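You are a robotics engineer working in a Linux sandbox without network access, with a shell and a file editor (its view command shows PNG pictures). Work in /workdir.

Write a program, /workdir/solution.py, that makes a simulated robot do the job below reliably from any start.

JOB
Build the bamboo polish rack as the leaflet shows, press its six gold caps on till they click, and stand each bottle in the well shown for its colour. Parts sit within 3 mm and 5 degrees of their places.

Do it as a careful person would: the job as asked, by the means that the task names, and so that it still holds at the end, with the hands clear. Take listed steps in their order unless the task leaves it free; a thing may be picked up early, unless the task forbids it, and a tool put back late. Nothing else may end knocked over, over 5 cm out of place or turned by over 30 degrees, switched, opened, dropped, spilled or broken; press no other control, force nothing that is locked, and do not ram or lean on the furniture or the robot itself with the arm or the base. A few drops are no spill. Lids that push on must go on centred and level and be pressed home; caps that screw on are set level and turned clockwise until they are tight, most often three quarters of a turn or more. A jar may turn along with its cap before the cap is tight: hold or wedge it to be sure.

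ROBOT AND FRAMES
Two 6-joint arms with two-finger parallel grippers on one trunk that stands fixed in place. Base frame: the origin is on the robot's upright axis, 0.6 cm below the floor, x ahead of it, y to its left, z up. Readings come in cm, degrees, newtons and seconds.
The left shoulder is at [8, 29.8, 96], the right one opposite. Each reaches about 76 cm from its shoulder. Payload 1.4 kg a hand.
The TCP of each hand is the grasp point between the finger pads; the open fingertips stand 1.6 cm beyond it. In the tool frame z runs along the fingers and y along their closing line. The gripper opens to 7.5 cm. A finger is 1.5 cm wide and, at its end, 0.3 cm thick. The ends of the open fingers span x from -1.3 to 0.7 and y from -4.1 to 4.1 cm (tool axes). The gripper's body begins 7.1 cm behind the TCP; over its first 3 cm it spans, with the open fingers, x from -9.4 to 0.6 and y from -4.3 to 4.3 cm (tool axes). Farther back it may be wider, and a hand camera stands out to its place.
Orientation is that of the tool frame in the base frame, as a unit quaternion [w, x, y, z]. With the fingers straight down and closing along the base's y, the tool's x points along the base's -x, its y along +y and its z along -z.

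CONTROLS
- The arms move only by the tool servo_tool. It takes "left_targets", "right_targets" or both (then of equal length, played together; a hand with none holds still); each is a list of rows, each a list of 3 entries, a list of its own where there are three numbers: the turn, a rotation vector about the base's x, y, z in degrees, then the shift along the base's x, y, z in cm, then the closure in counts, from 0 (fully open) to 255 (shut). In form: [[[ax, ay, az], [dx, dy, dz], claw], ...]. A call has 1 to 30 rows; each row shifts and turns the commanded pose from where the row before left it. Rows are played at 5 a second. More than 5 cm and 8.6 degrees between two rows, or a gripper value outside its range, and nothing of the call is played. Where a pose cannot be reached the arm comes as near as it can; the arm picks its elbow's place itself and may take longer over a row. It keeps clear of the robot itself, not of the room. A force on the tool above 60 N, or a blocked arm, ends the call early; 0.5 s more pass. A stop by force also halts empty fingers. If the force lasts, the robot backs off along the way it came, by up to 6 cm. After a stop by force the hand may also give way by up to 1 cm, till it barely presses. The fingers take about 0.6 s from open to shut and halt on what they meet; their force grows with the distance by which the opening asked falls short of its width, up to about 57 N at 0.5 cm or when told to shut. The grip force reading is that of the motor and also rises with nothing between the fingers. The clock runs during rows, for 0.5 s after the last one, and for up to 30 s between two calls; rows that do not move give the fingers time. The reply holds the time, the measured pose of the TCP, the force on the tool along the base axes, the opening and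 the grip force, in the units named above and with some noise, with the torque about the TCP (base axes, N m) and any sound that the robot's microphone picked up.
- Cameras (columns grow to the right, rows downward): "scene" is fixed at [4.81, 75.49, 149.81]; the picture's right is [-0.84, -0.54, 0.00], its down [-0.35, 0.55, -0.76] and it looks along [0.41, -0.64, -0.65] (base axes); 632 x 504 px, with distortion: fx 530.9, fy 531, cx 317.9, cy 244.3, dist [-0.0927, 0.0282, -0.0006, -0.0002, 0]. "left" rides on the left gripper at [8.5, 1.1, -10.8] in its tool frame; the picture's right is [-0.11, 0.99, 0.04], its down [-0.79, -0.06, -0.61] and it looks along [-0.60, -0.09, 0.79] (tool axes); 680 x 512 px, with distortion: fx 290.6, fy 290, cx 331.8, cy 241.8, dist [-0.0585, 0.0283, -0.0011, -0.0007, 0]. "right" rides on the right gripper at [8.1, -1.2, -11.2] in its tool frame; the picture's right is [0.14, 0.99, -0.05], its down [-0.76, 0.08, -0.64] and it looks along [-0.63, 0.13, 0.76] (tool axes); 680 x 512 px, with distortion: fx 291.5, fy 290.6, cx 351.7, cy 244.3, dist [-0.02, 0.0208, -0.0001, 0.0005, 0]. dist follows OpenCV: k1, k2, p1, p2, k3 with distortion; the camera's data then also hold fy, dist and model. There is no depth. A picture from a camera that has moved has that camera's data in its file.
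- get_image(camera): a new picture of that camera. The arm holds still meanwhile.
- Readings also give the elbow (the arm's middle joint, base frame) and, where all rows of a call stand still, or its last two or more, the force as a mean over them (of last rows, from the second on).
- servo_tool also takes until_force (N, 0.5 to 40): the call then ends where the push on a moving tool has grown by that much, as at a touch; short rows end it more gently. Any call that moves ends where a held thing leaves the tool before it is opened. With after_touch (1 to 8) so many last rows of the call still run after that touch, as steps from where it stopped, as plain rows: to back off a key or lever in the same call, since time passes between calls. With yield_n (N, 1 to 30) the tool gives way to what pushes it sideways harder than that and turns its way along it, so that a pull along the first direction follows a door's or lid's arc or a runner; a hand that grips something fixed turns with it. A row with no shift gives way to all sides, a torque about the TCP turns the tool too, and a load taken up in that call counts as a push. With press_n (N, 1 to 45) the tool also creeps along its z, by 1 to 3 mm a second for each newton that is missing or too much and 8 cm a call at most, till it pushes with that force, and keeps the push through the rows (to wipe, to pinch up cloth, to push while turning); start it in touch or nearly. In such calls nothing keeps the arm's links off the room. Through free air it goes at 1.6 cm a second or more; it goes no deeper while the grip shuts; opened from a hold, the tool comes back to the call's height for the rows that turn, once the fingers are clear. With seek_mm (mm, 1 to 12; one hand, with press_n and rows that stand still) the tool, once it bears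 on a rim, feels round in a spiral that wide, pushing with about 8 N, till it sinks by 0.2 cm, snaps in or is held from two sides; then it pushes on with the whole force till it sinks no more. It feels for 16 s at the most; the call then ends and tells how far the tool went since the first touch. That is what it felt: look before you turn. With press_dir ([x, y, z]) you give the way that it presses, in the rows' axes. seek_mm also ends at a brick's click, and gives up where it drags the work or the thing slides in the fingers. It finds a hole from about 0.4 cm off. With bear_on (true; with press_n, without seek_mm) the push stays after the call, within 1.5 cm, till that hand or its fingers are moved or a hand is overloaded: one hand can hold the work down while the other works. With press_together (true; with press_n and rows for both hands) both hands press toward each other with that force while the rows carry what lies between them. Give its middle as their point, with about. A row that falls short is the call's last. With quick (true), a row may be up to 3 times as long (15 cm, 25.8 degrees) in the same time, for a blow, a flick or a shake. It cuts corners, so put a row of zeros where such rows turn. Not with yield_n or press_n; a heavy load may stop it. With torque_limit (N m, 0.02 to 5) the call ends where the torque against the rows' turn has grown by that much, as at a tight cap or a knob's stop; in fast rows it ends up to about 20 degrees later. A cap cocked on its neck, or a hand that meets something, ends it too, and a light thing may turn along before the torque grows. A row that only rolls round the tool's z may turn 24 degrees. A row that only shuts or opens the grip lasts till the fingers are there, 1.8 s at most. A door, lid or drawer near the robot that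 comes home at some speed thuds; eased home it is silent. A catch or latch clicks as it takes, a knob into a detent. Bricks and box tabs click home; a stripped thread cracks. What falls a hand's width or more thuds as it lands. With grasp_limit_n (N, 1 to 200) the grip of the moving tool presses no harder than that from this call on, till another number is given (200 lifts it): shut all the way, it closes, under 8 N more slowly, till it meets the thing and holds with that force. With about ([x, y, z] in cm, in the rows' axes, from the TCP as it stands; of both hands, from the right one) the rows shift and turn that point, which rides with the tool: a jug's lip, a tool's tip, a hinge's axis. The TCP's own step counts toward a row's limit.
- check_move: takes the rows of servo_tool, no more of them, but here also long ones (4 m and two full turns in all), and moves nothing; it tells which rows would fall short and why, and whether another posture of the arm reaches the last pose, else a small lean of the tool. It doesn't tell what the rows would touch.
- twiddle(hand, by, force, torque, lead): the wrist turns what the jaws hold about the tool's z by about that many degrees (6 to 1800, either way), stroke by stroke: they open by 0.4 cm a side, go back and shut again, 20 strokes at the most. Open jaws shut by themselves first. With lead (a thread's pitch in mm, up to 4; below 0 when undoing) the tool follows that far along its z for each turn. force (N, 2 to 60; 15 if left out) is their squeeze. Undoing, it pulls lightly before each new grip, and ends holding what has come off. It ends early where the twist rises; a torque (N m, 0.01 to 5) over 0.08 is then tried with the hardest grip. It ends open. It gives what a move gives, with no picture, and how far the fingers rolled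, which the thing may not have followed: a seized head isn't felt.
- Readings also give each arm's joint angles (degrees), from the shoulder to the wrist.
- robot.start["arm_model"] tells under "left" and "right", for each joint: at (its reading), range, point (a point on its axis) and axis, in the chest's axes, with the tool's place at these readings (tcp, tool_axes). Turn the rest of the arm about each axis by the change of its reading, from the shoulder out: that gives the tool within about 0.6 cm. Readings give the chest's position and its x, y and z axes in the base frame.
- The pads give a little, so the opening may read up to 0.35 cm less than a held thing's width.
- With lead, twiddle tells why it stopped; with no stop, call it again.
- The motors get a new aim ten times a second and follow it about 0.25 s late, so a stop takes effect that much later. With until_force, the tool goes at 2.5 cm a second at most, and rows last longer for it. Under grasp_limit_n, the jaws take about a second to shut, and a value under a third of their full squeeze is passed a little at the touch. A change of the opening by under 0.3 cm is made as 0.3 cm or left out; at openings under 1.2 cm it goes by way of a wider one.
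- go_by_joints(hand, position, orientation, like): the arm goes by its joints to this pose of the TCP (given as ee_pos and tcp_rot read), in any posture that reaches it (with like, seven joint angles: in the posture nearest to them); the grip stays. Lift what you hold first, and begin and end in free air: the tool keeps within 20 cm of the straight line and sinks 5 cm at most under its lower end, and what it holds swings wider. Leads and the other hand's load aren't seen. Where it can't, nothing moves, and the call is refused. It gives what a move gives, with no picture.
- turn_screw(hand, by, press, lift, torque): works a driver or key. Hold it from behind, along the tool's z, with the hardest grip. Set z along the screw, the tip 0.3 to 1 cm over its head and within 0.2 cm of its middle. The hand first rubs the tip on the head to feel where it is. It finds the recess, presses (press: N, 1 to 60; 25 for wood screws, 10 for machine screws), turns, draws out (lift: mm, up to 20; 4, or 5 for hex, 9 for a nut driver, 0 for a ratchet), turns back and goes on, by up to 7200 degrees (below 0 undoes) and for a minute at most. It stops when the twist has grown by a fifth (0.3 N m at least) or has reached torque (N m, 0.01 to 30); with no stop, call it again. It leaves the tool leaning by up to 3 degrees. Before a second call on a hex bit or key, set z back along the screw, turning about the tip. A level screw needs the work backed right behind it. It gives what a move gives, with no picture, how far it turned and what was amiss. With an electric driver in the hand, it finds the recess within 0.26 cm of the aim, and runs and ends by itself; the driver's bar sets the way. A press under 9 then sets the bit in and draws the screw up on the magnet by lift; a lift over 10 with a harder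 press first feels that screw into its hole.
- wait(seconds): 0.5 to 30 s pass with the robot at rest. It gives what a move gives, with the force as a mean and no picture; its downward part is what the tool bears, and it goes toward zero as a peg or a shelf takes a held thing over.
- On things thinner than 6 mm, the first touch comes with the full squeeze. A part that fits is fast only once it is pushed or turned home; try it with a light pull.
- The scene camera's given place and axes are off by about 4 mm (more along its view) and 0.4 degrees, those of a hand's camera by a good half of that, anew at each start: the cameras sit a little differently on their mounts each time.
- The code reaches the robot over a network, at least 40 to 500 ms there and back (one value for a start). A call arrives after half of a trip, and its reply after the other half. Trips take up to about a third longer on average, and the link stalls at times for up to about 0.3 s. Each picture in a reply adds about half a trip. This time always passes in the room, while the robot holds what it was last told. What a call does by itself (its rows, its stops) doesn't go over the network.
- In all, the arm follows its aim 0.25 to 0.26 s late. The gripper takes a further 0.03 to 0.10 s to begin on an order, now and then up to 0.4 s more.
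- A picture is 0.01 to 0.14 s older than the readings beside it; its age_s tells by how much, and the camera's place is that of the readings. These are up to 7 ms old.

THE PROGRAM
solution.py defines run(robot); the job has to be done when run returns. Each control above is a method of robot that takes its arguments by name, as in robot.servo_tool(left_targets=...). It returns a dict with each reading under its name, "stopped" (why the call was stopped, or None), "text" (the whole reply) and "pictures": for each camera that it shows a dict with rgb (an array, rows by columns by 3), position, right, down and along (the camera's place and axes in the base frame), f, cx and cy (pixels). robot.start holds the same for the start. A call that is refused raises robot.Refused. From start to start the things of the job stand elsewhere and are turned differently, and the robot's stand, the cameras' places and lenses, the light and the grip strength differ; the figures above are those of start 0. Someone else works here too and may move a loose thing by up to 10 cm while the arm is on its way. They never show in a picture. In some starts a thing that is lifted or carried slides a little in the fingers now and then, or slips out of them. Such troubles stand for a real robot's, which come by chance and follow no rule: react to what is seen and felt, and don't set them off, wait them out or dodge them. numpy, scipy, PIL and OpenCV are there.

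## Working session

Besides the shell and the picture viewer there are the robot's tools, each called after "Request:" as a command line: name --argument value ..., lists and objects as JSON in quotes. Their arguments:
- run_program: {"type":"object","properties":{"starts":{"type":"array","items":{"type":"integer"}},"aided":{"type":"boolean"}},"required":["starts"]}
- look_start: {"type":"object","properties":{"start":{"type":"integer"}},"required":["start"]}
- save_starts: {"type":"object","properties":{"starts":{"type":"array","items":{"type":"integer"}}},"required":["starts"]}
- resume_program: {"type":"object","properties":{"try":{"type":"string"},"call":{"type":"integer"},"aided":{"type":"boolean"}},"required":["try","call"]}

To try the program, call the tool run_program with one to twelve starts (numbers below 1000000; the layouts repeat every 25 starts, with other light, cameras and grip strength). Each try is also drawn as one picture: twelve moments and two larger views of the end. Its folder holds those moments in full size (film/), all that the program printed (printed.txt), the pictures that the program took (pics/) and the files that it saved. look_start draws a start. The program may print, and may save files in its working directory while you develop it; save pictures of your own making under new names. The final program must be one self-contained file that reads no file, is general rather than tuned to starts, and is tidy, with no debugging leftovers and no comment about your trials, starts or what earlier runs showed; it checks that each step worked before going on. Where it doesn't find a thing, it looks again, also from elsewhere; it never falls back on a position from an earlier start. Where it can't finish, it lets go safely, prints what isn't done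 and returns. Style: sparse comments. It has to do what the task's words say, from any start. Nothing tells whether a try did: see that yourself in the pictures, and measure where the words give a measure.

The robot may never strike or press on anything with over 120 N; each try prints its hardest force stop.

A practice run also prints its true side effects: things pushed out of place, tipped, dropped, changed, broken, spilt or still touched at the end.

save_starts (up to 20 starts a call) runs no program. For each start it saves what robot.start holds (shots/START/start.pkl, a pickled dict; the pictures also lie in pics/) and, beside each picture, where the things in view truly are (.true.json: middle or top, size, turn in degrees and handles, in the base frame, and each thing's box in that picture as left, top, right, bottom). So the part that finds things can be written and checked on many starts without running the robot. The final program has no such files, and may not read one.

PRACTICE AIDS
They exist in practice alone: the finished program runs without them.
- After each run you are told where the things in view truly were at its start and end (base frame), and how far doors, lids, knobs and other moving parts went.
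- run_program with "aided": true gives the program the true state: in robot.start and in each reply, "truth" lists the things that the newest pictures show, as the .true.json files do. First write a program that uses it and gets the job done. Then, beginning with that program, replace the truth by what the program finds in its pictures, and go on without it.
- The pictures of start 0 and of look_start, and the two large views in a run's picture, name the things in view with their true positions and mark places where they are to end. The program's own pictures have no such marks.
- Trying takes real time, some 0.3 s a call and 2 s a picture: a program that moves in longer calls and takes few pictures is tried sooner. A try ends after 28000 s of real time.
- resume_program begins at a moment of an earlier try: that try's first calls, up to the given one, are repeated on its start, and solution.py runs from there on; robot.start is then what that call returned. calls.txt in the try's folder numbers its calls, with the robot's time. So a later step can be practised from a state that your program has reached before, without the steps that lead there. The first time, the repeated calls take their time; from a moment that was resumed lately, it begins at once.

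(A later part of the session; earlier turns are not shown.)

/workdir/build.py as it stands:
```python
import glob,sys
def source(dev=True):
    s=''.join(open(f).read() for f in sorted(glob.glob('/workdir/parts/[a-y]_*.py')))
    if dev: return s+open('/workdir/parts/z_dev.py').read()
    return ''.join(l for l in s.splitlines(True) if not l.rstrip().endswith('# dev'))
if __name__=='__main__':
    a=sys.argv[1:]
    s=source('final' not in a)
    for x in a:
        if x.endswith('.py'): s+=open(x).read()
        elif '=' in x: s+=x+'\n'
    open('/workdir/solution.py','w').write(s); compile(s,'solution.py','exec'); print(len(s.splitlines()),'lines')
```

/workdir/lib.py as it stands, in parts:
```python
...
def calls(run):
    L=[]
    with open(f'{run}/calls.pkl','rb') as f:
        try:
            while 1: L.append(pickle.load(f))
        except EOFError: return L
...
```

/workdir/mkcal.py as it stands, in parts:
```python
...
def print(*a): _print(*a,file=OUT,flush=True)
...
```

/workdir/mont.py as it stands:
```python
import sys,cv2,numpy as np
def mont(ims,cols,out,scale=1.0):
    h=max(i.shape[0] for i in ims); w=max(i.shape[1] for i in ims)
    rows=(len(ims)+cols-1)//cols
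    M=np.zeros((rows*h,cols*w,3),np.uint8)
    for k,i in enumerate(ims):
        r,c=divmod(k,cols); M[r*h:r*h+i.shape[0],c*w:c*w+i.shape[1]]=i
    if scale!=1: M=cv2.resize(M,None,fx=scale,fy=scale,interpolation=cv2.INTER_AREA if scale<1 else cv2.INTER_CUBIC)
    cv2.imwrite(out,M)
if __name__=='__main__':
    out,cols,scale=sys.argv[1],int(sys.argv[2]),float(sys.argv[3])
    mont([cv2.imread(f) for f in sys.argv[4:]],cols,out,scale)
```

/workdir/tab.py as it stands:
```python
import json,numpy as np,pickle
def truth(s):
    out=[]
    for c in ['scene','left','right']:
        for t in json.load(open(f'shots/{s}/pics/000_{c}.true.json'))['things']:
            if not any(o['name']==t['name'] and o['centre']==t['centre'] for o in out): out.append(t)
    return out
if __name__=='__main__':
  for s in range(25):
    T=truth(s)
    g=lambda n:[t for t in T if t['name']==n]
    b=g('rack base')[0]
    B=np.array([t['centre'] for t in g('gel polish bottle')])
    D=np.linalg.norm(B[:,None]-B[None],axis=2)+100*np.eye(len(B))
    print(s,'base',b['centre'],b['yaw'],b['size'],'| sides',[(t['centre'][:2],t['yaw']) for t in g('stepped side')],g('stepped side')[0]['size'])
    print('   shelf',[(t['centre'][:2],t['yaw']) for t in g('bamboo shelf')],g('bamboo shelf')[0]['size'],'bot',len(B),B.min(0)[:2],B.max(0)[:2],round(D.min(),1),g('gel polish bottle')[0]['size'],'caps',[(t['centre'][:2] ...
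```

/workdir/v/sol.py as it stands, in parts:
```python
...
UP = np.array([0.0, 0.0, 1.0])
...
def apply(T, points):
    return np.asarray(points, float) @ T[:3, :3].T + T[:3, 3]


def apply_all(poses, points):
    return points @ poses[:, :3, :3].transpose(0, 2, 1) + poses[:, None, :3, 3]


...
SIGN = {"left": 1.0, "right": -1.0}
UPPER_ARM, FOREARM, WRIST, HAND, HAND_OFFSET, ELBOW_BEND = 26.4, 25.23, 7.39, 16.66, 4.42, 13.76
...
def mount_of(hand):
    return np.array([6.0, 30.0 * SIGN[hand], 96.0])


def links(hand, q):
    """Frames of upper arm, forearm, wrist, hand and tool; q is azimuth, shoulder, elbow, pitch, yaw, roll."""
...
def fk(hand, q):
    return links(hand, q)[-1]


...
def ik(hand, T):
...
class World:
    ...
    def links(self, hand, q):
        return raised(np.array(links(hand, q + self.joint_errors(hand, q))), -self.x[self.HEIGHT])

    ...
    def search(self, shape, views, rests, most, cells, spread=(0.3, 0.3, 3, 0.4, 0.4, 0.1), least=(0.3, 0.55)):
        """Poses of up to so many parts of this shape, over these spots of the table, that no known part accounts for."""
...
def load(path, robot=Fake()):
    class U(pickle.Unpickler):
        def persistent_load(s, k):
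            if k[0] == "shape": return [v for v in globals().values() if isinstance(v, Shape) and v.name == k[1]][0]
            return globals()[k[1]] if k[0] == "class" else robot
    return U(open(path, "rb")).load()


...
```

```bash
cd /workdir; cat lib.py; cat log.sh ed.py ov.py; cat t20.py; ls runs; cat x_cal.py
```

```text
import build,pickle,time,glob,json,os,sys
open('/workdir/v/sol.py','w').write(build.source()); sys.path.insert(0,'/workdir/v')
import sol
from sol import *
from mont import mont
from tab import truth
np.set_printoptions(precision=2,suppress=True,linewidth=170)
def calls(run):
    L=[]
    with open(f'{run}/calls.pkl','rb') as f:
        try:
            while 1: L.append(pickle.load(f))
        except EOFError: return L
_P={}
def picfile(run,n,c=None):
    if n==0: return f'{run}/pics/000_{c}.png'
    if run not in _P:
        N=[c[0] for c in calls(run) if c[1]=='get_image']
        _P[run]=dict(zip(N,sorted(glob.glob(f'{run}/pics/*.png'),key=lambda f:int(os.path.basename(f).split('_')[0]))[-len(N):]))
    return _P[run][n]
def withpics(run,n,r):
    return dict(r,pictures={c:dict(p,rgb=cv2.imread(picfile(run,n,c))[...,::-1].copy()) for c,p in r['pictures'].items()})
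class Replay:
    class Refused(Exception): pass
    def __init__(s,run,n=0):
        s.run=run; s.L={c[0]:c for c in calls(run)}; DEV['n']=n; s.start=withpics(run,n,s.L[n][3]) if n==0 else s.L[n][3]
    def __getattr__(s,name):
        def call(**kw):
            DEV['n']+=1; n,nm,k,r=s.L[DEV['n']]; assert nm==name,(n,nm,name)
            return withpics(s.run,n,r)
        return call
def topmap(b,z=5):
    w=b.world; r=np.clip(b.room,-1,6); im=cv2.resize(np.where(r>0,120+r*15,30).astype(np.uint8),None,fx=z,fy=z,interpolation=0); im=np.dstack([im]*3)
    P=lambda p:((p[:,[1,0]]-(TABLE_AREA[2],TABLE_AREA[0])+.5)*z).astype(np.int32)
    for sh,T in w.furniture: cv2.polylines(im,[cv2.convexHull(P(apply(T,sh.hulls[0])))],True,(0,0,255))
    for t in w.standing():
        c={'base':(60,150,220),'side':(20,70,140),'shelf':(80,190,240),'cap':(0,255,255),'bottle':(200,0,200)}[t.shape.name]
        for h in t.shape.hulls: cv2.fillConvexPoly(im,cv2.convexHull(P(apply(w.place_of(t),h*w.scale))),c)
    return im[::-1,::-1].copy()
def swatch(tones):
    t=np.array(tones); c=np.exp(np.c_[-t[:,1],0*t[:,0],t[:,0]]); c=c/c.max(1,keepdims=True)*np.exp(t[:,2:])*130
    return cv2.resize(np.clip(c,0,255).astype(np.uint8).reshape(3,3,3),None,fx=25,fy=25,interpolation=0)
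def tracks(run,first=None):
    """per servo call: n, hand, commanded joints per row, reached joints before and after"""
    C=(calls(first[0])[:first[1]+1] if first else [])+calls(run)[1 if first else 0:]; cmd={h:read_pose(C[0][3],h) for h in SIGN}; last=C[0][3]; out=[]
    for n,name,kw,r in C[1:]:
        if name!='servo_tool': continue
        for h in SIGN:
            if h+'_targets' in kw:
                Q=[ik(h,cmd[h])]
                for a,d,c in kw[h+'_targets']: cmd[h]=pose(rot(a)@cmd[h][:3,:3],cmd[h][:3,3]+d); Q.append(ik(h,cmd[h]))
                if all(q is not None for q in Q): out.append((n,h,np.array(Q),ik(h,read_pose(last,h)),ik(h,read_pose(r,h))))
        last=r
    return out
def viewof(run,n,w,width=None):
    C={c[0]:c for c in calls(run)}; r=withpics(run,n,C[n][3]); h,p=next(iter(r['pictures'].items()))
    k=n
    while C[k][1]=='get_image': k-=1
    v=View(h,p,ik(h,camera_pose(p)@inv(w.brackets[h])),C[k][3][h+'_grip_width']); w.locate(v); return v
def crop(im,c,z,r=(340,256)):
    im=cv2.copyMakeBorder(im,r[1],r[1],r[0],r[0],0); x,y=np.clip((np.array(c)*z).astype(int),0,(680*z,512*z)); return im[y:y+2*r[1],x:x+2*r[0]]
#!/bin/bash
d=$(ls -d /workdir/runs/${1:-[0-9]}* | tail -1); echo $d; grep -v " found " $d/out.txt | cut -c1-${W:-170} | tail -${2:-100}
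import glob
def sub(a,b,n=1):
    F=[f for f in glob.glob('/workdir/parts/*.py') if a in open(f).read()]
    c=sum(open(f).read().count(a) for f in F)
    assert c==n or (n is None and c), (c,a[:80])
    for f in F:
        s=open(f).read(); open(f,'w').write(s.replace(a,b))
def between(a,b,new):
    F=[f for f in glob.glob('/workdir/parts/*.py') if a in open(f).read()]; assert len(F)==1,(F,a)
    s=open(F[0]).read(); assert s.count(a)==1,a; i=s.index(a); j=s.index(b,i+len(a)) if b else len(s)
    open(F[0],'w').write(s[:i]+new+s[j:])
import sys,cv2,glob
from mont import mont
run=glob.glob('runs/'+sys.argv[1]+'*')[0]
N=sys.argv[2:]
mont([cv2.imread(f'{run}/ov/{int(n):03d}.jpg') for n in N],2 if len(N)<5 else 3,'v/m.png')
from lib import *
def fake(s):
    b,o=load(glob.glob('runs/013_start5/state/*survey.pkl')[0]); w=b.world; T=truth(s)
    g=lambda n:[t for t in T if t['name']==n]
    t=g('rack base')[0]; w.x[1]=sc=t['size'][0]/23.6; w.x[0]=t['foot_top_z'][0]-.15
    old=b.base.local.copy()
    b.base.local=pose(rz(t['yaw']),(*t['centre'][:2],0))
    for sh,n in ((SIDE,'stepped side'),(SHELF,'bamboo shelf'),(BOTTLE,'gel polish bottle'),(CAP,'locking cap')):
        for k,th in enumerate(w.all(sh)):
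            if k<len(g(n)): t=g(n)[k]; th.local=pose(rz(t['yaw']),(*t['centre'][:2],th.local[2,3]))
            else: th.lost=True
    w.furniture=[(WALL,shift(0,min(-43,min(t.local[1,3] for t in w.all(SHELF))-18),0)),(LEAFLET,shift(*(b.base.local-old)[:3,3])@w.furniture[1][1])]
    x=np.arange(*TABLE_AREA[:2])[:,None]+0*np.arange(*TABLE_AREA[2:]); b.room=np.minimum(x-(b.base.local[0,3]-23),b.base.local[0,3]+8-x)
    return b
def show(st):
    h=st.hold; R=h.tool[:3,:3]
    return f"{st.arm.hand[0]} w{h.width:.0f} t{np.arccos(-R[2,2])/RAD:.0f} p{h.point[:2].round(0)} c{st.cost:.1f}"
if __name__=='__main__':
  for s in range(25):
    b=fake(s); w=b.world; p=Planner(b); sc=w.scale; print(s,b.base.local[:2,3],round(yaw_of(b.base.local)),end=' '); t0=time.time()
    jobs=[(th,shift(x*sc,0,SLOT_FLOOR*sc)) for th,x in zip(sorted(w.all(SIDE),key=lambda t:t.local[0,3]),(SLOT_X,-SLOT_X))]
    jobs+=[(th,shift(0,y*sc,(SLOT_FLOOR+z)*sc)) for th,y,z in zip(sorted(w.all(SHELF),key=lambda t:t.local[0,3]),ROW_Y,STEP_TOP)]
    for th,L in jobs:
        try:
            for k in range(3):
                a,c,fin=p.carry(th,b.base.local@L)
                if fin: print(show(c),end=' | '); break
                th.local=c.T; print('R',show(a),'>',end=' ')
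        except Trouble as e: print('XX',str(e)[:16],end=' | ')
        th.carrier,th.local=b.base,L
    print(round(time.time()-t0))
002_start1
004_start0
005_start1
005_start10
005_start4
007_start1
008_start1
009_start1
010_start0
010_start5
011_start0
011_start5
012_start1
012_start18
012_start5
013_start0
013_start1
013_start18
013_start5
014_start5
015_start10
016_start10
017_start10
018_start10
019_start10
020_start10
021_start10
022_start10
023_start10
024_start10
025_start10
026_start10
027_start10
028_start10
029_start10
030_start10
031_start10
032_start10
033_start10
034_start10
035_start10
036_start10
037_start10
def run(robot):
    robot = Recorder(robot); rng = np.random.default_rng(0); out = []
    DEV['out'] = open('text.txt', 'w')
    for k in range(420):
        hand = 'right' if k % 3 else 'left'; inward = -SIGN[hand]
        az = rng.uniform(25, 80) if k % 7 else rng.uniform(-10, 25); R = tool_rot(inward * az + rng.uniform(-70, 70), rng.uniform(-15, 60), rng.uniform(-100, 100)); z = rng.uniform(77, 100)
        Ts = []
        for r in np.arange(52, 9, -1.5):
            p = mount_of(hand) + rz(inward * az) @ (r, 0, 0); p[2] = z; T = pose(R, p)
            if within_limits(ik(hand, T)): Ts.append(T)
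            elif Ts: break
        if len(Ts) < 6: continue
        A = read_pose(robot.start, hand); rows = []
        for T in Ts:
            rows.append([rotvec(T[:3, :3] @ A[:3, :3].T).tolist(), (T - A)[:3, 3].tolist(), 0]); A = T
        try: out.append((hand, Ts, robot.check_move(**{hand + '_targets': rows})['text']))
        except robot.Refused as e: print(e)
    pickle.dump(out, open('probe.pkl', 'wb'))
```

View /workdir/start0/pics/000_scene.png

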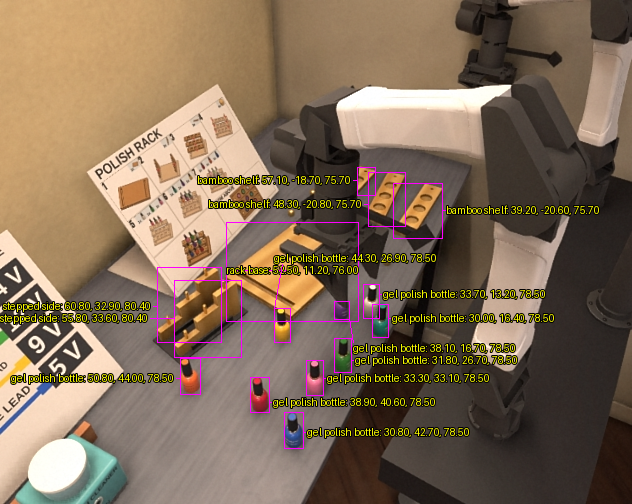

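```bash
cd /workdir && cat > t33.py <<'E'
from lib import *
import re
D=pickle.load(open('runs/037_start10/probe.pkl','rb'))
k=0
for h,Ts,t in D:
    if 'body' in t and k<4: print(h,len(Ts),t); k+=1
k=0
for h,Ts,t in D:
    if 'other arm' in t and k<3: print(h,len(Ts),t); k+=1
E
python3 t33.py
```

```text
left 16 left hand would fall short: row 16 (row 16: the arm would meet the robot's body; short by 1.0 cm and 0.0 degrees; no clear posture reaches the last pose from here)
right 18 right hand would fall short: row 1, 2, 3, 4, 5, 6, 7, 8, 9, 10, 11, 12, 13, 14, 15, 16, 17, 18 (row 1: the arm would meet the robot's body; short by 3.7 cm and 13.0 degrees; no clear posture reaches the last pose from here)
right 21 right hand would fall short: row 3, 4, 5, 6, 7, 8, 9, 10, 11, 12, 13, 14, 15, 16, 17, 18, 19, 20, 21 (row 3: the arm would meet the robot's body; short by 1.8 cm and 0.0 degrees; no clear posture reaches the last pose from here)
right 27 right hand would fall short: row 23, 24, 25, 26, 27 (row 23: the arm would meet the robot's body; short by 1.1 cm and 0.0 degrees; no clear posture reaches the last pose from here; it does with the tool turned by [-28.0, 10.0, 0.0] degrees about the base axes)
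right 17 right hand would fall short: row 1, 2, 3, 4, 5, 6, 7, 15, 16, 17 (row 1: the arm would meet the other arm; short by 13.4 cm and 45.0 degrees; no clear posture reaches the last pose from here; it does with the tool turned by [-10.0, -1.0, -11.0] degrees about the base axes)
left 24 left hand would fall short: row 1, 2, 3, 4, 5, 6, 7, 8, 9, 10, 11, 12, 13, 14, 15, 16, 17, 18, 22, 23, 24 (row 1: the arm would meet the other arm; short by 15.9 cm and 64.0 degrees; no clear posture reaches the last pose from here)
right 25 right hand would fall short: row 1, 2, 18, 19, 20, 21, 22, 23, 24, 25 (row 1: the arm would meet the other arm; short by 4.6 cm and 11.0 degrees; no clear posture reaches the last pose from here)
```

```bash
cd /workdir && cat > t33.py <<'E'
from lib import *
import re
D=pickle.load(open('runs/037_start10/probe.pkl','rb'))
job=load('runs/021_start10/state/195_step.pkl')[0]; w=job.world
ok=[];bad=[];oth=[]
for h,Ts,t in D:
    m=re.search(r'short: row ([\d, ]+) \(',t); S=set(int(x)-1 for x in m.group(1).split(',')) if m else set()
    body='body' in t
    for i,T in enumerate(Ts):
        q=ik(h,T)
        if i not in S: ok.append((h,q))
        elif body and i==min(S) and i>0: bad.append((h,q))
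        elif not body and i>0 and i-1 not in S and i>min(S) and len(Ts)-1 in S: bad.append((h,q))
        elif not body and i==min(S): oth.append((h,q))
print(len(ok),len(bad),len(oth))
def pts(h,q):
    u,f,wr,pa,to=links(h,q)
    P=np.array([f[:3,3],apply(f,(0,0,FOREARM/2)),wr[:3,3],pa[:3,3],apply(pa,(0,0,6)),apply(to,(-4.4,0,-7.5)),to[:3,3],apply(to,w.brackets[h][:3,3])])
    P[:,1]*=SIGN[h]; return P
if __name__=='__main__':
  for h,q in sorted(bad,key=lambda b:pts(*b)[3,1])[::4]:
    P=pts(h,q); print(h[0],q.round(0),'wr',P[2].round(0),'pa',P[3].round(0),'tcp',P[6].round(0),'cam',P[7].round(0))
E
python3 t33.py
```

```text
6063 184 141
r [ 79.  35.  99.   6.  24. -29.] wr [ 14.  -8. 105.] pa [ 14. -13.  99.] tcp [ 24. -17.  85.] cam [21. -4. 90.]
r [ 69.  28. 120. -10.  48.  85.] wr [ 18.  -0. 102.] pa [20. -5. 96.] tcp [ 32. -10.  85.] cam [ 18. -14.  85.]
r [ 68.  20. 106.  56.  -1. 110.] wr [ 19.  -2. 111.] pa [ 19.  -2. 104.] tcp [15. -4. 87.] cam [  9. -10.  98.]
r [ 63.  28. 129.  20.  37.   7.] wr [19.  4. 99.] pa [20.  3. 92.] tcp [27. 11. 78.] cam [16. 16. 86.]
r [ 65.   7. 144. -25. -19. -40.] wr [ 15.  10. 104.] pa [18.  4. 99.] tcp [20. -7. 87.] cam [24.  6. 87.]
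r [ 52.  29. 121.  43.   2.  85.] wr [ 26.   5. 101.] pa [25.  6. 94.] tcp [19.  7. 77.] cam [13.  0. 88.]
r [ 52.  14. 139.  -3.  26.  32.] wr [ 21.  10. 102.] pa [24.  7. 96.] tcp [31.  7. 80.] cam [18. 10. 84.]
r [ 67.  -7. 142.  20.  17.  -1.] wr [ 14.  11. 109.] pa [ 15.   8. 102.] tcp [21.  8. 86.] cam [13. 18. 92.]
r [100. -13. 125.  67.  47.  71.] wr [  2.   9. 118.] pa [  2.   9. 111.] tcp [12.  9. 96.] cam [-1. 14. 98.]
r [ 53.   3. 149. -17.  -9.   3.] wr [ 18.  14. 104.] pa [21. 10. 98.] tcp [24.  1. 84.] cam [17. 13. 85.]
r [ 56.   7. 149.   1.  -1.  56.] wr [ 18.  13. 102.] pa [19. 10. 95.] tcp [18.  5. 79.] cam [ 8.  9. 87.]
r [ 43.  18. 130.  40.  -7. 106.] wr [ 27.  11. 103.] pa [26. 12. 96.] tcp [21.  8. 80.] cam [19.  0. 91.]
l [-73. -16. 136.  68.   1.  -1.] wr [ 12.  12. 114.] pa [ 11.  13. 107.] tcp [ 9. 19. 91.] cam [  8.  26. 103.]
r [ 51.   4. 150.  14.   3. -39.] wr [ 19.  14. 103.] pa [20. 13. 96.] tcp [22. 15. 79.] cam [21. 25. 89.]
r [ 42.  14. 145.   6. -31. -41.] wr [ 23.  15. 101.] pa [25. 13. 94.] tcp [21.  8. 78.] cam [22. 21. 82.]
r [ 46.   9. 143.  32.   8.  37.] wr [ 22.  14. 103.] pa [22. 14. 96.] tcp [18. 17. 79.] cam [ 9. 17. 90.]
l [-50.   3. 165. -33. -39.   0.] wr [ 15.  19. 100.] pa [19. 15. 95.] tcp [31. 17. 82.] cam [18. 22. 83.]
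r [ 47.   9. 161. -23.  -1. -62.] wr [17. 18. 99.] pa [20. 15. 93.] tcp [27. 12. 78.] cam [27. 24. 85.]
r [ 84. -26. 136.  78.   6. -38.] wr [  8.  15. 117.] pa [  7.  16. 110.] tcp [11. 22. 94.] cam [ 15.  27. 106.]
r [ 57. -18. 145.  57.  -0. -92.] wr [ 15.  16. 111.] pa [ 15.  16. 104.] tcp [18. 19. 87.] cam [26. 23. 98.]
l [-39.  -0. 143.  38.  -0. -17.] wr [ 23.  16. 107.] pa [23. 16. 99.] tcp [19. 18. 83.] cam [11. 22. 94.]
l [-37.   3. 140.  46.  -1.  38.] wr [ 24.  16. 106.] pa [23. 17. 99.] tcp [20. 23. 83.] cam [20. 30. 95.]
r [ 72. -22. 148.  72.  45. 101.] wr [ 11.  15. 111.] pa [ 10.  17. 104.] tcp [17. 23. 90.] cam [ 5. 18. 91.]
r [ 55. -28. 150.  49.  19.  53.] wr [ 14.  19. 111.] pa [ 14.  18. 104.] tcp [16. 19. 87.] cam [ 4. 19. 94.]
l [-45. -26. 153.  31.  43.  -6.] wr [ 16.  20. 110.] pa [ 18.  18. 103.] tcp [10. 10. 90.] cam [ 7. 23. 95.]
r [ 31.  15. 163. -53. -25.  25.] wr [20. 22. 97.] pa [25. 19. 93.] tcp [28.  6. 82.] cam [17. 15. 82.]
r [ 47. -25. 132.  82.  -2.  46.] wr [ 17.  18. 119.] pa [ 16.  19. 111.] tcp [10. 21. 95.] cam [  3.  20. 107.]
r [ 51. -28. 132.  83.  -1. -61.] wr [ 15.  19. 119.] pa [ 15.  19. 112.] tcp [15. 25. 95.] cam [ 19.  32. 107.]
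l [-62. -40. 150.  61. -12. -82.] wr [ 11.  21. 113.] pa [ 11.  20. 106.] tcp [11. 18. 89.] cam [ 1. 16. 98.]
r [ 40. -23. 145.  70.   1.  89.] wr [ 18.  20. 113.] pa [ 17.  21. 105.] tcp [11. 20. 89.] cam [  7.  12. 100.]
r [ 47. -39. 143.  65. -11.  38.] wr [ 13.  22. 116.] pa [ 14.  21. 109.] tcp [ 9. 17. 93.] cam [  1.  22. 103.]
r [ 42. -36. 146.  64.  -8. -24.] wr [ 15.  22. 114.] pa [ 15.  22. 107.] tcp [13. 23. 90.] cam [ 10.  33. 100.]
r [  25.   -0.  151.   30.    2. -113.] wr [ 23.  22. 104.] pa [23. 22. 96.] tcp [26. 26. 80.] cam [33. 31. 91.]
r [ 30. -14. 164.  13.  24.  92.] wr [ 17.  24. 103.] pa [19. 22. 96.] tcp [25. 22. 80.] cam [17. 13. 86.]
r [ 33. -32. 141.  69.  -0.  48.] wr [ 17.  23. 116.] pa [ 17.  23. 109.] tcp [13. 21. 92.] cam [  5.  20. 103.]
r [ 23.  -3. 158.  25.  -1.  25.] wr [ 21.  23. 103.] pa [21. 23. 95.] tcp [17. 23. 79.] cam [ 8. 23. 90.]
l [-24. -26. 150.  53.  -1.  49.] wr [ 19.  24. 111.] pa [ 19.  24. 104.] tcp [19. 28. 87.] cam [17. 37. 98.]
r [ 19. -22. 136.  73.  -5.   2.] wr [ 22.  25. 116.] pa [ 21.  25. 109.] tcp [15. 25. 93.] cam [  8.  29. 105.]
r [ 14. -23. 151.  43. -15.  36.] wr [ 20.  26. 110.] pa [ 21.  26. 103.] tcp [18. 20. 87.] cam [ 9. 20. 97.]
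l [ -8.  37. 136.  24.  57.  25.] wr [33. 26. 94.] pa [30. 27. 87.] tcp [22. 15. 78.] cam [17. 27. 82.]
l [ -9.  -1. 157.   2.  -6.  10.] wr [ 23.  27. 103.] pa [25. 27. 96.] tcp [28. 29. 79.] cam [16. 32. 86.]
l [ -4. -25. 130.  84.  -8. -57.] wr [ 22.  29. 119.] pa [ 21.  29. 112.] tcp [16. 28. 96.] cam [ 11.  20. 107.]
l [ -2. -38. 137.  74.   5. -44.] wr [ 17.  30. 119.] pa [ 18.  30. 112.] tcp [16. 25. 95.] cam [  8.  21. 106.]
l [  9. -29. 161.  31.  14.  20.] wr [ 17.  32. 107.] pa [ 19.  32. 100.] tcp [20. 30. 83.] cam [ 9. 34. 90.]
r [-13. -34. 145.  59.  -5.  21.] wr [ 18.  33. 115.] pa [ 19.  33. 108.] tcp [19. 30. 91.] cam [ 10.  26. 100.]
l [ 25.  -6. 151.  45.   8. -99.] wr [ 22.  38. 106.] pa [21. 37. 98.] tcp [22. 30. 83.] cam [27. 25. 94.]
```

```bash
cd /workdir && ls runs/021_start10 runs/021_start10/film | head -40
```

```text
runs/021_start10:
calls.pkl
calls.txt
film
film.png
out.txt
ov
pics
printed.txt
solution.py
state

runs/021_start10/film:
00_0s.png
01_18s.png
02_41s.png
03_65s.png
04_89s.png
05_106s.png
06_136s.png
07_164s.png
08_207s.png
09_246s.png
10_314s.png
11_365s.png
```

```bash
cd /workdir && cat > t34.py <<'E'
from t33 import *
from scipy.optimize import minimize
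def prep(L):
    T=np.array([fk(h,q) for h,q in L]); C=np.array([apply(fk(h,q),apply(w.brackets[h],(0,0,-1))) for h,q in L]); U=np.array([[links(h,q)[0][:3,3],links(h,q)[1][:3,3]] for h,q in L]); M=np.array([mount_of(h) for h,q in L])
    return T,C,U,M
A,B=prep(ok),prep(bad)
def seg(P,a,b):
    d=b-a; t=np.clip(((P-a[:,None])*d[:,None]).sum(2)/(d*d).sum(1)[:,None],0,1); return np.linalg.norm(P-a[:,None]-t[...,None]*d[:,None],axis=2)
def gaps(D,p,parts=False):
    T,C,U,M=D
    b=p[6:].reshape(-1,4); b=np.vstack([b,b*(1,-1,1,1)])
    P=np.concatenate([apply_all(T,b[:,:3]),C[:,None]],1); r=np.r_[b[:,3],p[5]]
    d=np.stack([P[...,0]-15.8,P[...,2]-p[0],p[1]-P[...,2]],-1); box=np.linalg.norm(np.maximum(d,0),axis=2)+np.minimum(d.max(2),0)
    col=seg(P,M-UP*12,M+UP*p[2])-p[3]; up=seg(P,U[:,0],U[:,1])-p[4]
    g=np.stack([box,col,up],1)-r
    return g if parts else g.min((1,2))
def loss(p): return np.logaddexp(0,-gaps(A,p)*2).sum()+4*np.logaddexp(0,gaps(B,p)*2).sum()+.05*((p-p0)**2).sum()
p0=np.r_[86,79,3,5,3.5,3, 0,3.7,1,1.5, -4,3.7,-5,4, -4.4,0,-11,5, -4.4,0,-17,5]
near=gaps(A,p0)<8; A=tuple(x[near] for x in A)
r=minimize(loss,p0,method='L-BFGS-B'); p=r.x; print(r.fun,p[:6],p[6:].reshape(-1,4))
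print('ok<0',np.sort(gaps(A,p))[:30],'bad>0',np.sort(gaps(B,p))[-30:])
g=gaps(B,p,True); print(np.bincount(g.reshape(len(g),-1).argmin(1),minlength=27).reshape(3,-1))
for k in np.argsort(-gaps(B,p))[:6]: print(bad[k],pts(*bad[k])[[2,3,6,7]].round(0).tolist())
print(gaps(prep([('right',np.array([54,0.8,142.6,2.5,41.5,53]))]),p,True))
E
time python3 t34.py
```

```text
6063 184 141
552.0941030965317 [85.16 78.99  0.56  5.62  2.94  1.9 ] [[  0.23   3.81   0.5    1.8 ]
 [ -3.03   2.33  -5.87   5.94]
 [ -4.4   -0.   -11.     5.  ]
 [ -4.42   0.01 -17.01   4.95]]
ok<0 [-2.23 -1.66 -1.62 -1.48 -1.45 -1.3  -1.19 -1.13 -1.11 -1.04 -0.97 -0.94 -0.94 -0.89 -0.87 -0.87 -0.86 -0.85 -0.79 -0.76 -0.75 -0.74 -0.73 -0.73 -0.71 -0.69 -0.66 -0.61
 -0.61 -0.58] bad>0 [-0.2  -0.18 -0.18 -0.16 -0.14 -0.12 -0.08 -0.07 -0.05 -0.05 -0.01  0.    0.08  0.1   0.11  0.17  0.18  0.24  0.24  0.28  0.36  0.44  0.47  0.62  0.7   0.84  1.02  1.41
  3.62  7.81]
[[17 35  0  0 14 20  0  0 15]
 [ 5 12  0  0  2 12  0  0 39]
 [ 0  0  0  0  0  0  0  0 13]]
('right', array([ 99.91, -13.26, 125.5 ,  66.52,  46.69,  71.38])) [[2.0, 9.0, 118.0], [2.0, 9.0, 111.0], [12.0, 9.0, 96.0], [-1.0, 14.0, 98.0]]
('right', array([ 95.93,  14.05, 112.6 ,  59.9 ,  48.98,   5.38])) [[3.0, -1.0, 112.0], [3.0, -1.0, 104.0], [16.0, 4.0, 94.0], [8.0, 12.0, 102.0]]
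('left', array([-77.08, -17.83, 140.93,  61.77,  -0.11,  45.63])) [[10.0, 13.0, 113.0], [10.0, 13.0, 105.0], [12.0, 18.0, 89.0], [17.0, 24.0, 101.0]]
('left', array([-79.55, -15.6 , 139.  ,  68.08,   3.46,  25.75])) [[9.0, 12.0, 113.0], [9.0, 13.0, 106.0], [9.0, 20.0, 90.0], [13.0, 26.0, 102.0]]
('left', array([-69.68,   5.55, 158.18, -37.06, -32.18,  68.15])) [[12.0, 14.0, 100.0], [14.0, 8.0, 96.0], [29.0, 5.0, 88.0], [25.0, 17.0, 94.0]]
('right', array([ 99.61,  -0.98, 134.42,  61.25,  41.73,  12.93])) [[2.0, 7.0, 110.0], [2.0, 9.0, 103.0], [14.0, 14.0, 91.0], [7.0, 22.0, 100.0]]
[[[14.92  9.45 10.15 11.14 13.7   8.55 10.15 11.14 -0.18]
  [28.82 21.13 17.94 15.51 23.2  17.52 17.94 15.5  17.82]
  [30.87 22.01 18.62 15.84 25.87 18.54 18.62 15.83 20.39]]]
real	0m11.558s
user	0m18.634s
sys	0m0.068s
```

```bash
cd /workdir && for r in 033 034 035 036; do echo == $r; awk '/^def saw/{f=1} f' runs/${r}_start10/solution.py | tail -n +6; done | head -150; W=170 ./log.sh 036 60 | grep -v -e trim -e resnap | sed 's/np.float64//g'
```

```text
== 033
def run(robot):
    robot = Recorder(robot, 404); job, = load('/workdir/runs/027_start10/state/404_step.pkl', robot); w = job.world; s = w.scale
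    for place, hand in (((CAP, 1, 1), 'right'),):
        arm = job.bench.use(hand); cap = job.built[place]; clicks = arm.clicks
        point = np.array([0.55, 0, 1.6])
        def target():
            top = apply(w.place_of(cap), (0, 0, 1.55 * s)); o = top - mount_of(hand)
            R = tool_rot(np.arctan2(o[1], o[0]) / RAD, 12); return top, pose(R, top - R @ point)
        arm.grip(4); arm.travel(arm.joints(raised(target()[1], 3))); arm.look()
        arm.grip(0); top, T = target()
        arm.slide(raised(T, .4)); arm.trim(0.08)
        q0 = q = arm.joints(T); arm.slide(T)
        for F in (1, 6, 12, 17, 22, 26, 30, 34):
            arm.play([q] * 2, [arm.push_for(q0, np.array([0, 0, -F * 1.12]), point)] * 2)
            note(F, arm.reply[hand + '_force'], apply(arm.tool(), point) - top)
            if arm.clicks > clicks: break
        arm.snap()
        arm.play([q] * 6, [arm.push_for(q, np.array([0, 0, -f]), point) for f in np.linspace(F, 0, 6)])
        arm.slide(raised(T, 3), learn=0)
    for place in ((CAP, 2, -1), (CAP, 0, -1)):
        cap = job.built[place]; arm = job.bench.arms['right']
        hold = Hold(tool_rot(0, 10), (0, 0, .75), 1.6 * s, 0, 0.6)
        stop = job.planner.stop(arm, cap, hold, w.place_of(cap))
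        w.reframe(cap, inv(w.place_of(cap)) @ stop.T)
        arm.grip(hold.opening); arm.travel(arm.joints(raised(stop.T @ hold.tool, 3.5))); arm.look()
        arm.slide(w.place_of(cap) @ hold.tool); arm.trim(.1); arm.grip(0); note(arm.width)
        w.hand_over(cap, arm.hand, arm.hand, arm.q); arm.held = cap
        T = arm.tool() @ cap.local
        f = Fitting(arm, shift(*T[:3, 3]), T, np.zeros(3), (0, 0, 0), (0, 0, 0))
        clicks = arm.clicks
        for F in (6, 12, 18, 24, 30, 36):
            f.then(2, offset=(0, 0, 0), force=(0, 0, -F)).go()
            if arm.clicks > clicks: break
        arm.snap()
        f.then(6, force=(0, 0, -1)).go()
        job.release(arm, job.bench.base, hold, 3.5); arm.look()
    keep('end', job)
== 034
def run(robot):
    robot = Recorder(robot, 404); job, = load('/workdir/runs/027_start10/state/404_step.pkl', robot); w = job.world; s = w.scale
    for place, hand in (((CAP, 0, -1), 'right'),):
        arm = job.bench.use(hand); cap = job.built[place]; clicks = arm.clicks
        point = np.array([0.55, 0, 1.6])
        def target():
            top = apply(w.place_of(cap), (0, 0, 1.55 * s)); o = top - mount_of(hand)
            R = tool_rot(np.arctan2(o[1], o[0]) / RAD, 12); return top, pose(R, top - R @ point)
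        arm.grip(4); arm.travel(arm.joints(raised(target()[1], 3))); arm.look()
        arm.grip(0); top, T = target()
        arm.slide(raised(T, .4)); arm.trim(0.08)
        q0 = q = arm.joints(T); arm.slide(T)
        for F in (1, 8, 15, 22, 26, 30, 34, 38, 42, 46, 50):
            arm.play([q] * 2, [arm.push_for(q0, np.array([0, 0, -F * 1.12]), point)] * 2)
            note(F, arm.reply[hand + '_force'], apply(arm.tool(), point) - top)
            if arm.clicks > clicks: break
        arm.play([q] * 8, [arm.push_for(q, np.array([0, 0, -f]), point) for f in np.linspace(F, 0, 8)])
        arm.slide(raised(T, 3), learn=0)
    for place, hand in (((CAP, 1, 1), 'right'), ((CAP, 2, -1), 'left')):
        cap = job.built[place]; arm = job.bench.use(hand)
        hold = Hold(tool_rot(0, 11), (0, 0, .75), 1.6 * s, 0, 0.4)
        stop = job.planner.stop(arm, cap, hold, w.place_of(cap))
        w.reframe(cap, inv(w.place_of(cap)) @ stop.T)
        arm.grip(hold.opening); arm.travel(arm.joints(raised(stop.T @ hold.tool, 3.5))); arm.look()
        arm.slide(w.place_of(cap) @ hold.tool); arm.trim(.1); arm.grip(0); note(arm.width)
        w.hand_over(cap, arm.hand, arm.hand, arm.q); arm.held = cap
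        T = arm.tool() @ cap.local
        f = Fitting(arm, shift(*T[:3, 3]), T, np.zeros(3), (0, 0, 0), (0, 0, 0))
        clicks = arm.clicks
        for F in (8, 16, 24, 30, 35, 40, 44, 48, 52, 56):
            f.then(2, offset=(0, 0, 0), force=(0, 0, -F)).go()
            if arm.clicks > clicks: break
        f.then(8, force=(0, 0, -1)).go()
        job.release(arm, job.bench.base, hold, 3.5); arm.look()
    keep('step', job)
== 035
def run(robot):
    robot = Recorder(robot, 404); job, = load('/workdir/runs/027_start10/state/404_step.pkl', robot); w = job.world; s = w.scale
    for place, hand, off in (((CAP, 0, -1), 'right', (.4, 0, 0)), ((CAP, 1, 1), 'right', (0, .25, 0)), ((CAP, 2, -1), 'left', (0, 0, 0))):
        arm = job.bench.use(hand); cap = job.built[place]; clicks = arm.clicks
        point = np.array([0.05, 0, 1.6]) + off
        def target():
            top = apply(w.place_of(cap), (0, 0, 1.55 * s)); o = top - mount_of(hand)
            Ts = [pose(R, top - R @ point) for R in (tool_rot(np.arctan2(o[1], o[0]) / RAD, 0, roll) for roll in range(-90, 91, 15))]
            return top, min(Ts, key=lambda T: strain(w.joints(hand, raised(T, 3))))
        arm.grip(4); arm.travel(arm.joints(raised(target()[1], 2))); arm.look()
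        arm.grip(0); top, T = target()
        arm.slide(raised(T, .4)); arm.trim(0.08)
        q0 = q = arm.joints(T); arm.slide(T); note(q)
        for F in (1, 8, 15, 22, 26, 30, 34, 38, 42, 46, 50):
            arm.play([q] * 2, [arm.push_for(q0, np.array([0, 0, -F * 1.12]), point)] * 2)
            err = ik(hand, arm.command) - arm.q
            note(F, arm.reply[hand + '_force'], apply(arm.tool(), point) - top, err, [(t['tilt']) for t in arm.reply['truth'] if t['name'] in ('stepped side', 'rack base')])
            if arm.clicks > clicks or np.abs(err).max() > 14 or arm.reply[hand + '_force'][2] > 50: break
        arm.snap()
        arm.play([q] * 8, [arm.push_for(q, np.array([0, 0, -f]), point) for f in np.linspace(F, 0, 8)])
        arm.slide(raised(T, 3), learn=0)
    keep('step', job)
== 036
def run(robot):
    robot = Recorder(robot, 404); job, = load('/workdir/runs/027_start10/state/404_step.pkl', robot); w = job.world; s = w.scale
    for place, hand, tests in (((CAP, 0, -1), 'right', [((0, .42, 0), 0), ((0, .3, 0), 0), ((0, .15, 0), 0)]), ((CAP, 1, 1), 'right', [((0, .25, 0), 0), ((0, .12, 0), 0), ((0, 0, 0), 0)]), ((CAP, 2, -1), 'left', [((0, 0, 0), 6), ((.25, 0, 0), 6), ((0, 0, 0), 3)])):
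      arm = job.bench.use(hand); cap = job.built[place]; clicks = arm.clicks
      for off, tilt in tests:
        point = np.array([0.05, 0, 1.6]) + off
        def target():
            top = apply(w.place_of(cap), (0, 0, 1.55 * s)); o = top - mount_of(hand)
            Ts = [pose(R, top - R @ point) for R in (tool_rot(np.arctan2(o[1], o[0]) / RAD, tilt, roll) for roll in (range(-90, 91, 15) if not tilt else [0]))]
            return top, min(Ts, key=lambda T: strain(w.joints(hand, raised(T, 3))))
        arm.grip(4); arm.travel(arm.joints(raised(target()[1], 2))); arm.look()
        arm.grip(0.5); top, T = target()
        arm.slide(raised(T, .4)); arm.trim(0.08)
        q0 = q = arm.joints(T); arm.slide(T); note(place[1:], off, tilt, arm.width, twist_of(inv(job.seat(place)) @ w.place_of(cap))[3:])
        for F in (1, 10, 20, 26, 30, 34, 38, 42, 46, 50):
            arm.play([q] * 2, [arm.push_for(q0, np.array([0, 0, -F * 1.12]), point)] * 2)
            err = ik(hand, arm.command) - arm.q
            if F == 1: note('touch', apply(arm.tool(), point) - top)
            if arm.clicks > clicks or np.abs(err).max() > 14 or arm.reply[hand + '_force'][2] > 48: break
        note(F, arm.reply[hand + '_force'], apply(arm.tool(), point) - top, arm.width, [(t['tilt']) for t in arm.reply['truth'] if t['name'] in ('stepped side', 'rack base')])
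        arm.snap()
        arm.play([q] * 8, [arm.push_for(q, np.array([0, 0, -f]), point) for f in np.linspace(F, 0, 8)])
        arm.slide(raised(T, 3), learn=0)
        if arm.clicks > clicks: break
    keep('step', job)
/workdir/runs/036_start10
[410] (0, -1) (0, 0.42, 0) 0 0.49 [-0.02  0.07  0.06]
[411] touch [0.01 0.05 0.05]
[414] TEXT ['heard: snap']
[414] 26 [0.7, -0.2, 27.4] [-0.21 -0.12 -0.88] 0.51 [0, 0, 0]
[422]   retrack False ['side'] 0.85 0.87
[428] (1, 1) (0, 0.25, 0) 0 0.42 [-0.01 -0.08  0.21]
[429] touch [0.08 0.06 0.02]
[435] TEXT ['heard: snap']
[435] 38 [-1.7, -2.1, 34.4] [-0.18 -0.01 -1.35] 0.41 [0, 0, 0]
[442]   retrack True ['base', 'shelf', 'shelf', 'shelf', 'cap', 'cap', 'cap'] 0.23 0.92
[447] (2, -1) (0, 0, 0) 6 0.52 [-0.01  0.1   0.03]
[448] touch [ 0.   -0.03  0.13]
[454] 38 [-2.7, 1.4, 40.1] [-0.35  0.53 -1.11] 0.52 [0, 1, 1]
```

```bash
cd /workdir && cat runs/0*/out.txt | grep TEXT | sed 's/^\[[0-9]*\] //; s/[0-9.]\+/N/g' | sort | uniq -c | sort -rn | cut -c1-420 | head -20; python3 - <<'E'
from lib import *
C=calls('runs/036_start10'); print(C[-1][3]['text']); print(C[-1][3].keys())
E
cat tab.py; cat shots/10/pics/000_scene.true.json | head -c 1800
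```

```text
     22 TEXT ['stops so far: N, the hardest at N N']
     15 TEXT ['heard: snap']
     11 TEXT ["right hand out of reach, approached as far as the arm can: row N (row N: the arm would meet the robot's body; short by N cm and N degrees)"]
      2 TEXT ['the right forearm leant on something, up to N N']
      1 TEXT ['stops so far: N, the hardest at N N', 'stopped in row N (right hand): the force on the tool passed its limit at N N (the readings are from after the stop); the commanded pose is now the measured one']
      1 TEXT ['stops so far: N, the hardest at N N', 'stopped in row N (left hand): the force on the tool passed its limit at N N (the readings are from after the stop); the commanded pose is now the measured one']
      1 TEXT ['stops so far: N, the hardest at N N', 'stopped in row N (left hand): the arm was blocked (hand on something outside); the commanded pose is now the measured one']
      1 TEXT ['stops so far: N', 'stopped in row N (right hand): the arm was blocked (hand on something outside); the commanded pose is now the measured one']
clock: 689.7
left_ee_pos: [45.81, 5.05, 86.92]
left_tcp_rot: [0.02, 0.281, 0.959, -0.028]
left_force: [-7.2, 4.1, 0.2]
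left_ft_torque: [0.02, -0.01, -0.01]
left_grip_width: 0.52
left_grasp_force: 0.0
left_joint angles: [31.3, 60.4, 0.0, 38.5, 78.0, 87.5, -1.2]
left_elbow: [27.3, 17.0, 109.0]
right_ee_pos: [23.03, -29.87, 97.03]
right_tcp_rot: [-0.002, -0.003, 1.0, 0.001]
right_force: [1.0, 1.3, -0.3]
right_ft_torque: [0.0, -0.03, 0.02]
right_grip_width: 0.42
right_grasp_force: 0.1
right_joint angles: [0.3, -12.5, 0.0, 117.8, 74.8, 89.9, -0.1]
right_elbow: [2.31, -30.01, 121.8]
left joints allow a turn about the tool's z of: [120.0, -120.0]
chest position: [0.01, 0.01, 95.98]
chest axes: [[1.0, 0.0, 0.0], [0.0, 1.0, 0.0], [0.0, 0.0, 1.0]]
dict_keys(['stopped', 'text', 'clock', 'left_ee_pos', 'left_tcp_rot', 'left_force', 'left_ft_torque', 'left_grip_width', 'left_grasp_force', 'left_joint angles', 'left_elbow', 'right_ee_pos', 'right_tcp_rot', 'right_force', 'right_ft_torque', 'right_grip_width', 'right_grasp_force', 'right_joint angles', 'right_elbow', "left joints allow a turn about the tool's z of", 'chest position', 'chest axes', 'truth', 'pictures'])
import json,numpy as np,pickle
def truth(s):
    out=[]
    for c in ['scene','left','right']:
        for t in json.load(open(f'shots/{s}/pics/000_{c}.true.json'))['things']:
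            if not any(o['name']==t['name'] and o['centre']==t['centre'] for o in out): out.append(t)
    return out
if __name__=='__main__':
  for s in range(25):
    T=truth(s)
    g=lambda n:[t for t in T if t['name']==n]
    b=g('rack base')[0]
    B=np.array([t['centre'] for t in g('gel polish bottle')])
    D=np.linalg.norm(B[:,None]-B[None],axis=2)+100*np.eye(len(B))
    print(s,'base',b['centre'],b['yaw'],b['size'],'| sides',[(t['centre'][:2],t['yaw']) for t in g('stepped side')],g('stepped side')[0]['size'])
    print('   shelf',[(t['centre'][:2],t['yaw']) for t in g('bamboo shelf')],g('bamboo shelf')[0]['size'],'bot',len(B),B.min(0)[:2],B.max(0)[:2],round(D.min(),1),g('gel polish bottle')[0]['size'],'caps',[(t['centre'][:2],t['size'],t['tilt']) for t in g('locking cap')], set(t['name'] for t in T)-{'rack base','stepped side','bamboo shelf','gel polish bottle','locking cap'})
{"time_s": 0.0, "things": [{"name": "rack base", "centre": [39.8, -3.5, 75.0], "size": [22.3, 17.0, 1.6], "yaw": -100.0, "tilt": 0, "foot_top_z": [74.2, 75.8], "box": [252, 199, 348, 315]}, {"name": "stepped side", "centre": [44.3, 24.0, 79.4], "size": [1.1, 14.2, 9.4], "yaw": 169.0, "tilt": 0, "foot_top_z": [74.7, 84.1], "box": [216, 180, 242, 208]}, {"name": "stepped side", "centre": [49.1, 23.1, 79.4], "size": [1.1, 14.2, 9.4], "yaw": 169.0, "tilt": 0, "foot_top_z": [74.7, 84.1], "box": [225, 169, 256, 193]}, {"name": "bamboo shelf", "centre": [24.2, -31.9, 74.8], "size": [20.5, 4.5, 1.1], "yaw": -90.0, "tilt": 0, "foot_top_z": [74.2, 75.3], "box": [391, 365, 448, 408]}, {"name": "gel polish bottle", "centre": [29.6, 34.2, 77.5], "size": [2.7, 2.7, 6.6], "yaw": -10.0, "tilt": 0, "foot_top_z": [74.2, 80.8], "box": [139, 209, 155, 229]}, {"name": "gel polish bottle", "centre": [21.5, 30.4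, 77.5], "size": [2.7, 2.7, 6.6], "yaw": 23.0, "tilt": 0, "foot_top_z": [74.2, 80.8], "box": [134, 247, 151, 266]}, {"name": "gel polish bottle", "centre": [29.3, 39.3, 77.5], "size": [2.7, 2.7, 6.6], "yaw": -132.0, "tilt": 0, "foot_top_z": [74.2, 80.8], "box": [120, 201, 136, 221]}, {"name": "bamboo shelf", "centre": [31.3, -31.5, 74.8], "size": [20.5, 4.5, 1.1], "yaw": -86.0, "tilt": 0, "foot_top_z": [74.2, 75.3], "box": [363, 331, 461, 375]}, {"name": "gel polish bottle", "centre": [43.3, 38.1, 77.5], "size": [2.7, 2.7, 6.6], "yaw": -38.0, "tilt": 0, "foot_top_z": [74.2, 80.8], "box": [158, 158, 171, 174]}, {"name": "gel polish bottle", "centre": [36.5, 39.9, 77.5], "size": [2.7, 2.7, 6.6], "yaw": -50.0, "tilt": 0, "foot_top_z": [74.2, 80.8], "box": [134, 174, 150, 195]}, {"name": "gel polish bottle", "centre": [24.9, 11.6, 77.5], "size": [2.7, 2.7, 6.6], "yaw": 15.0, "tilt": 0, "fo
```

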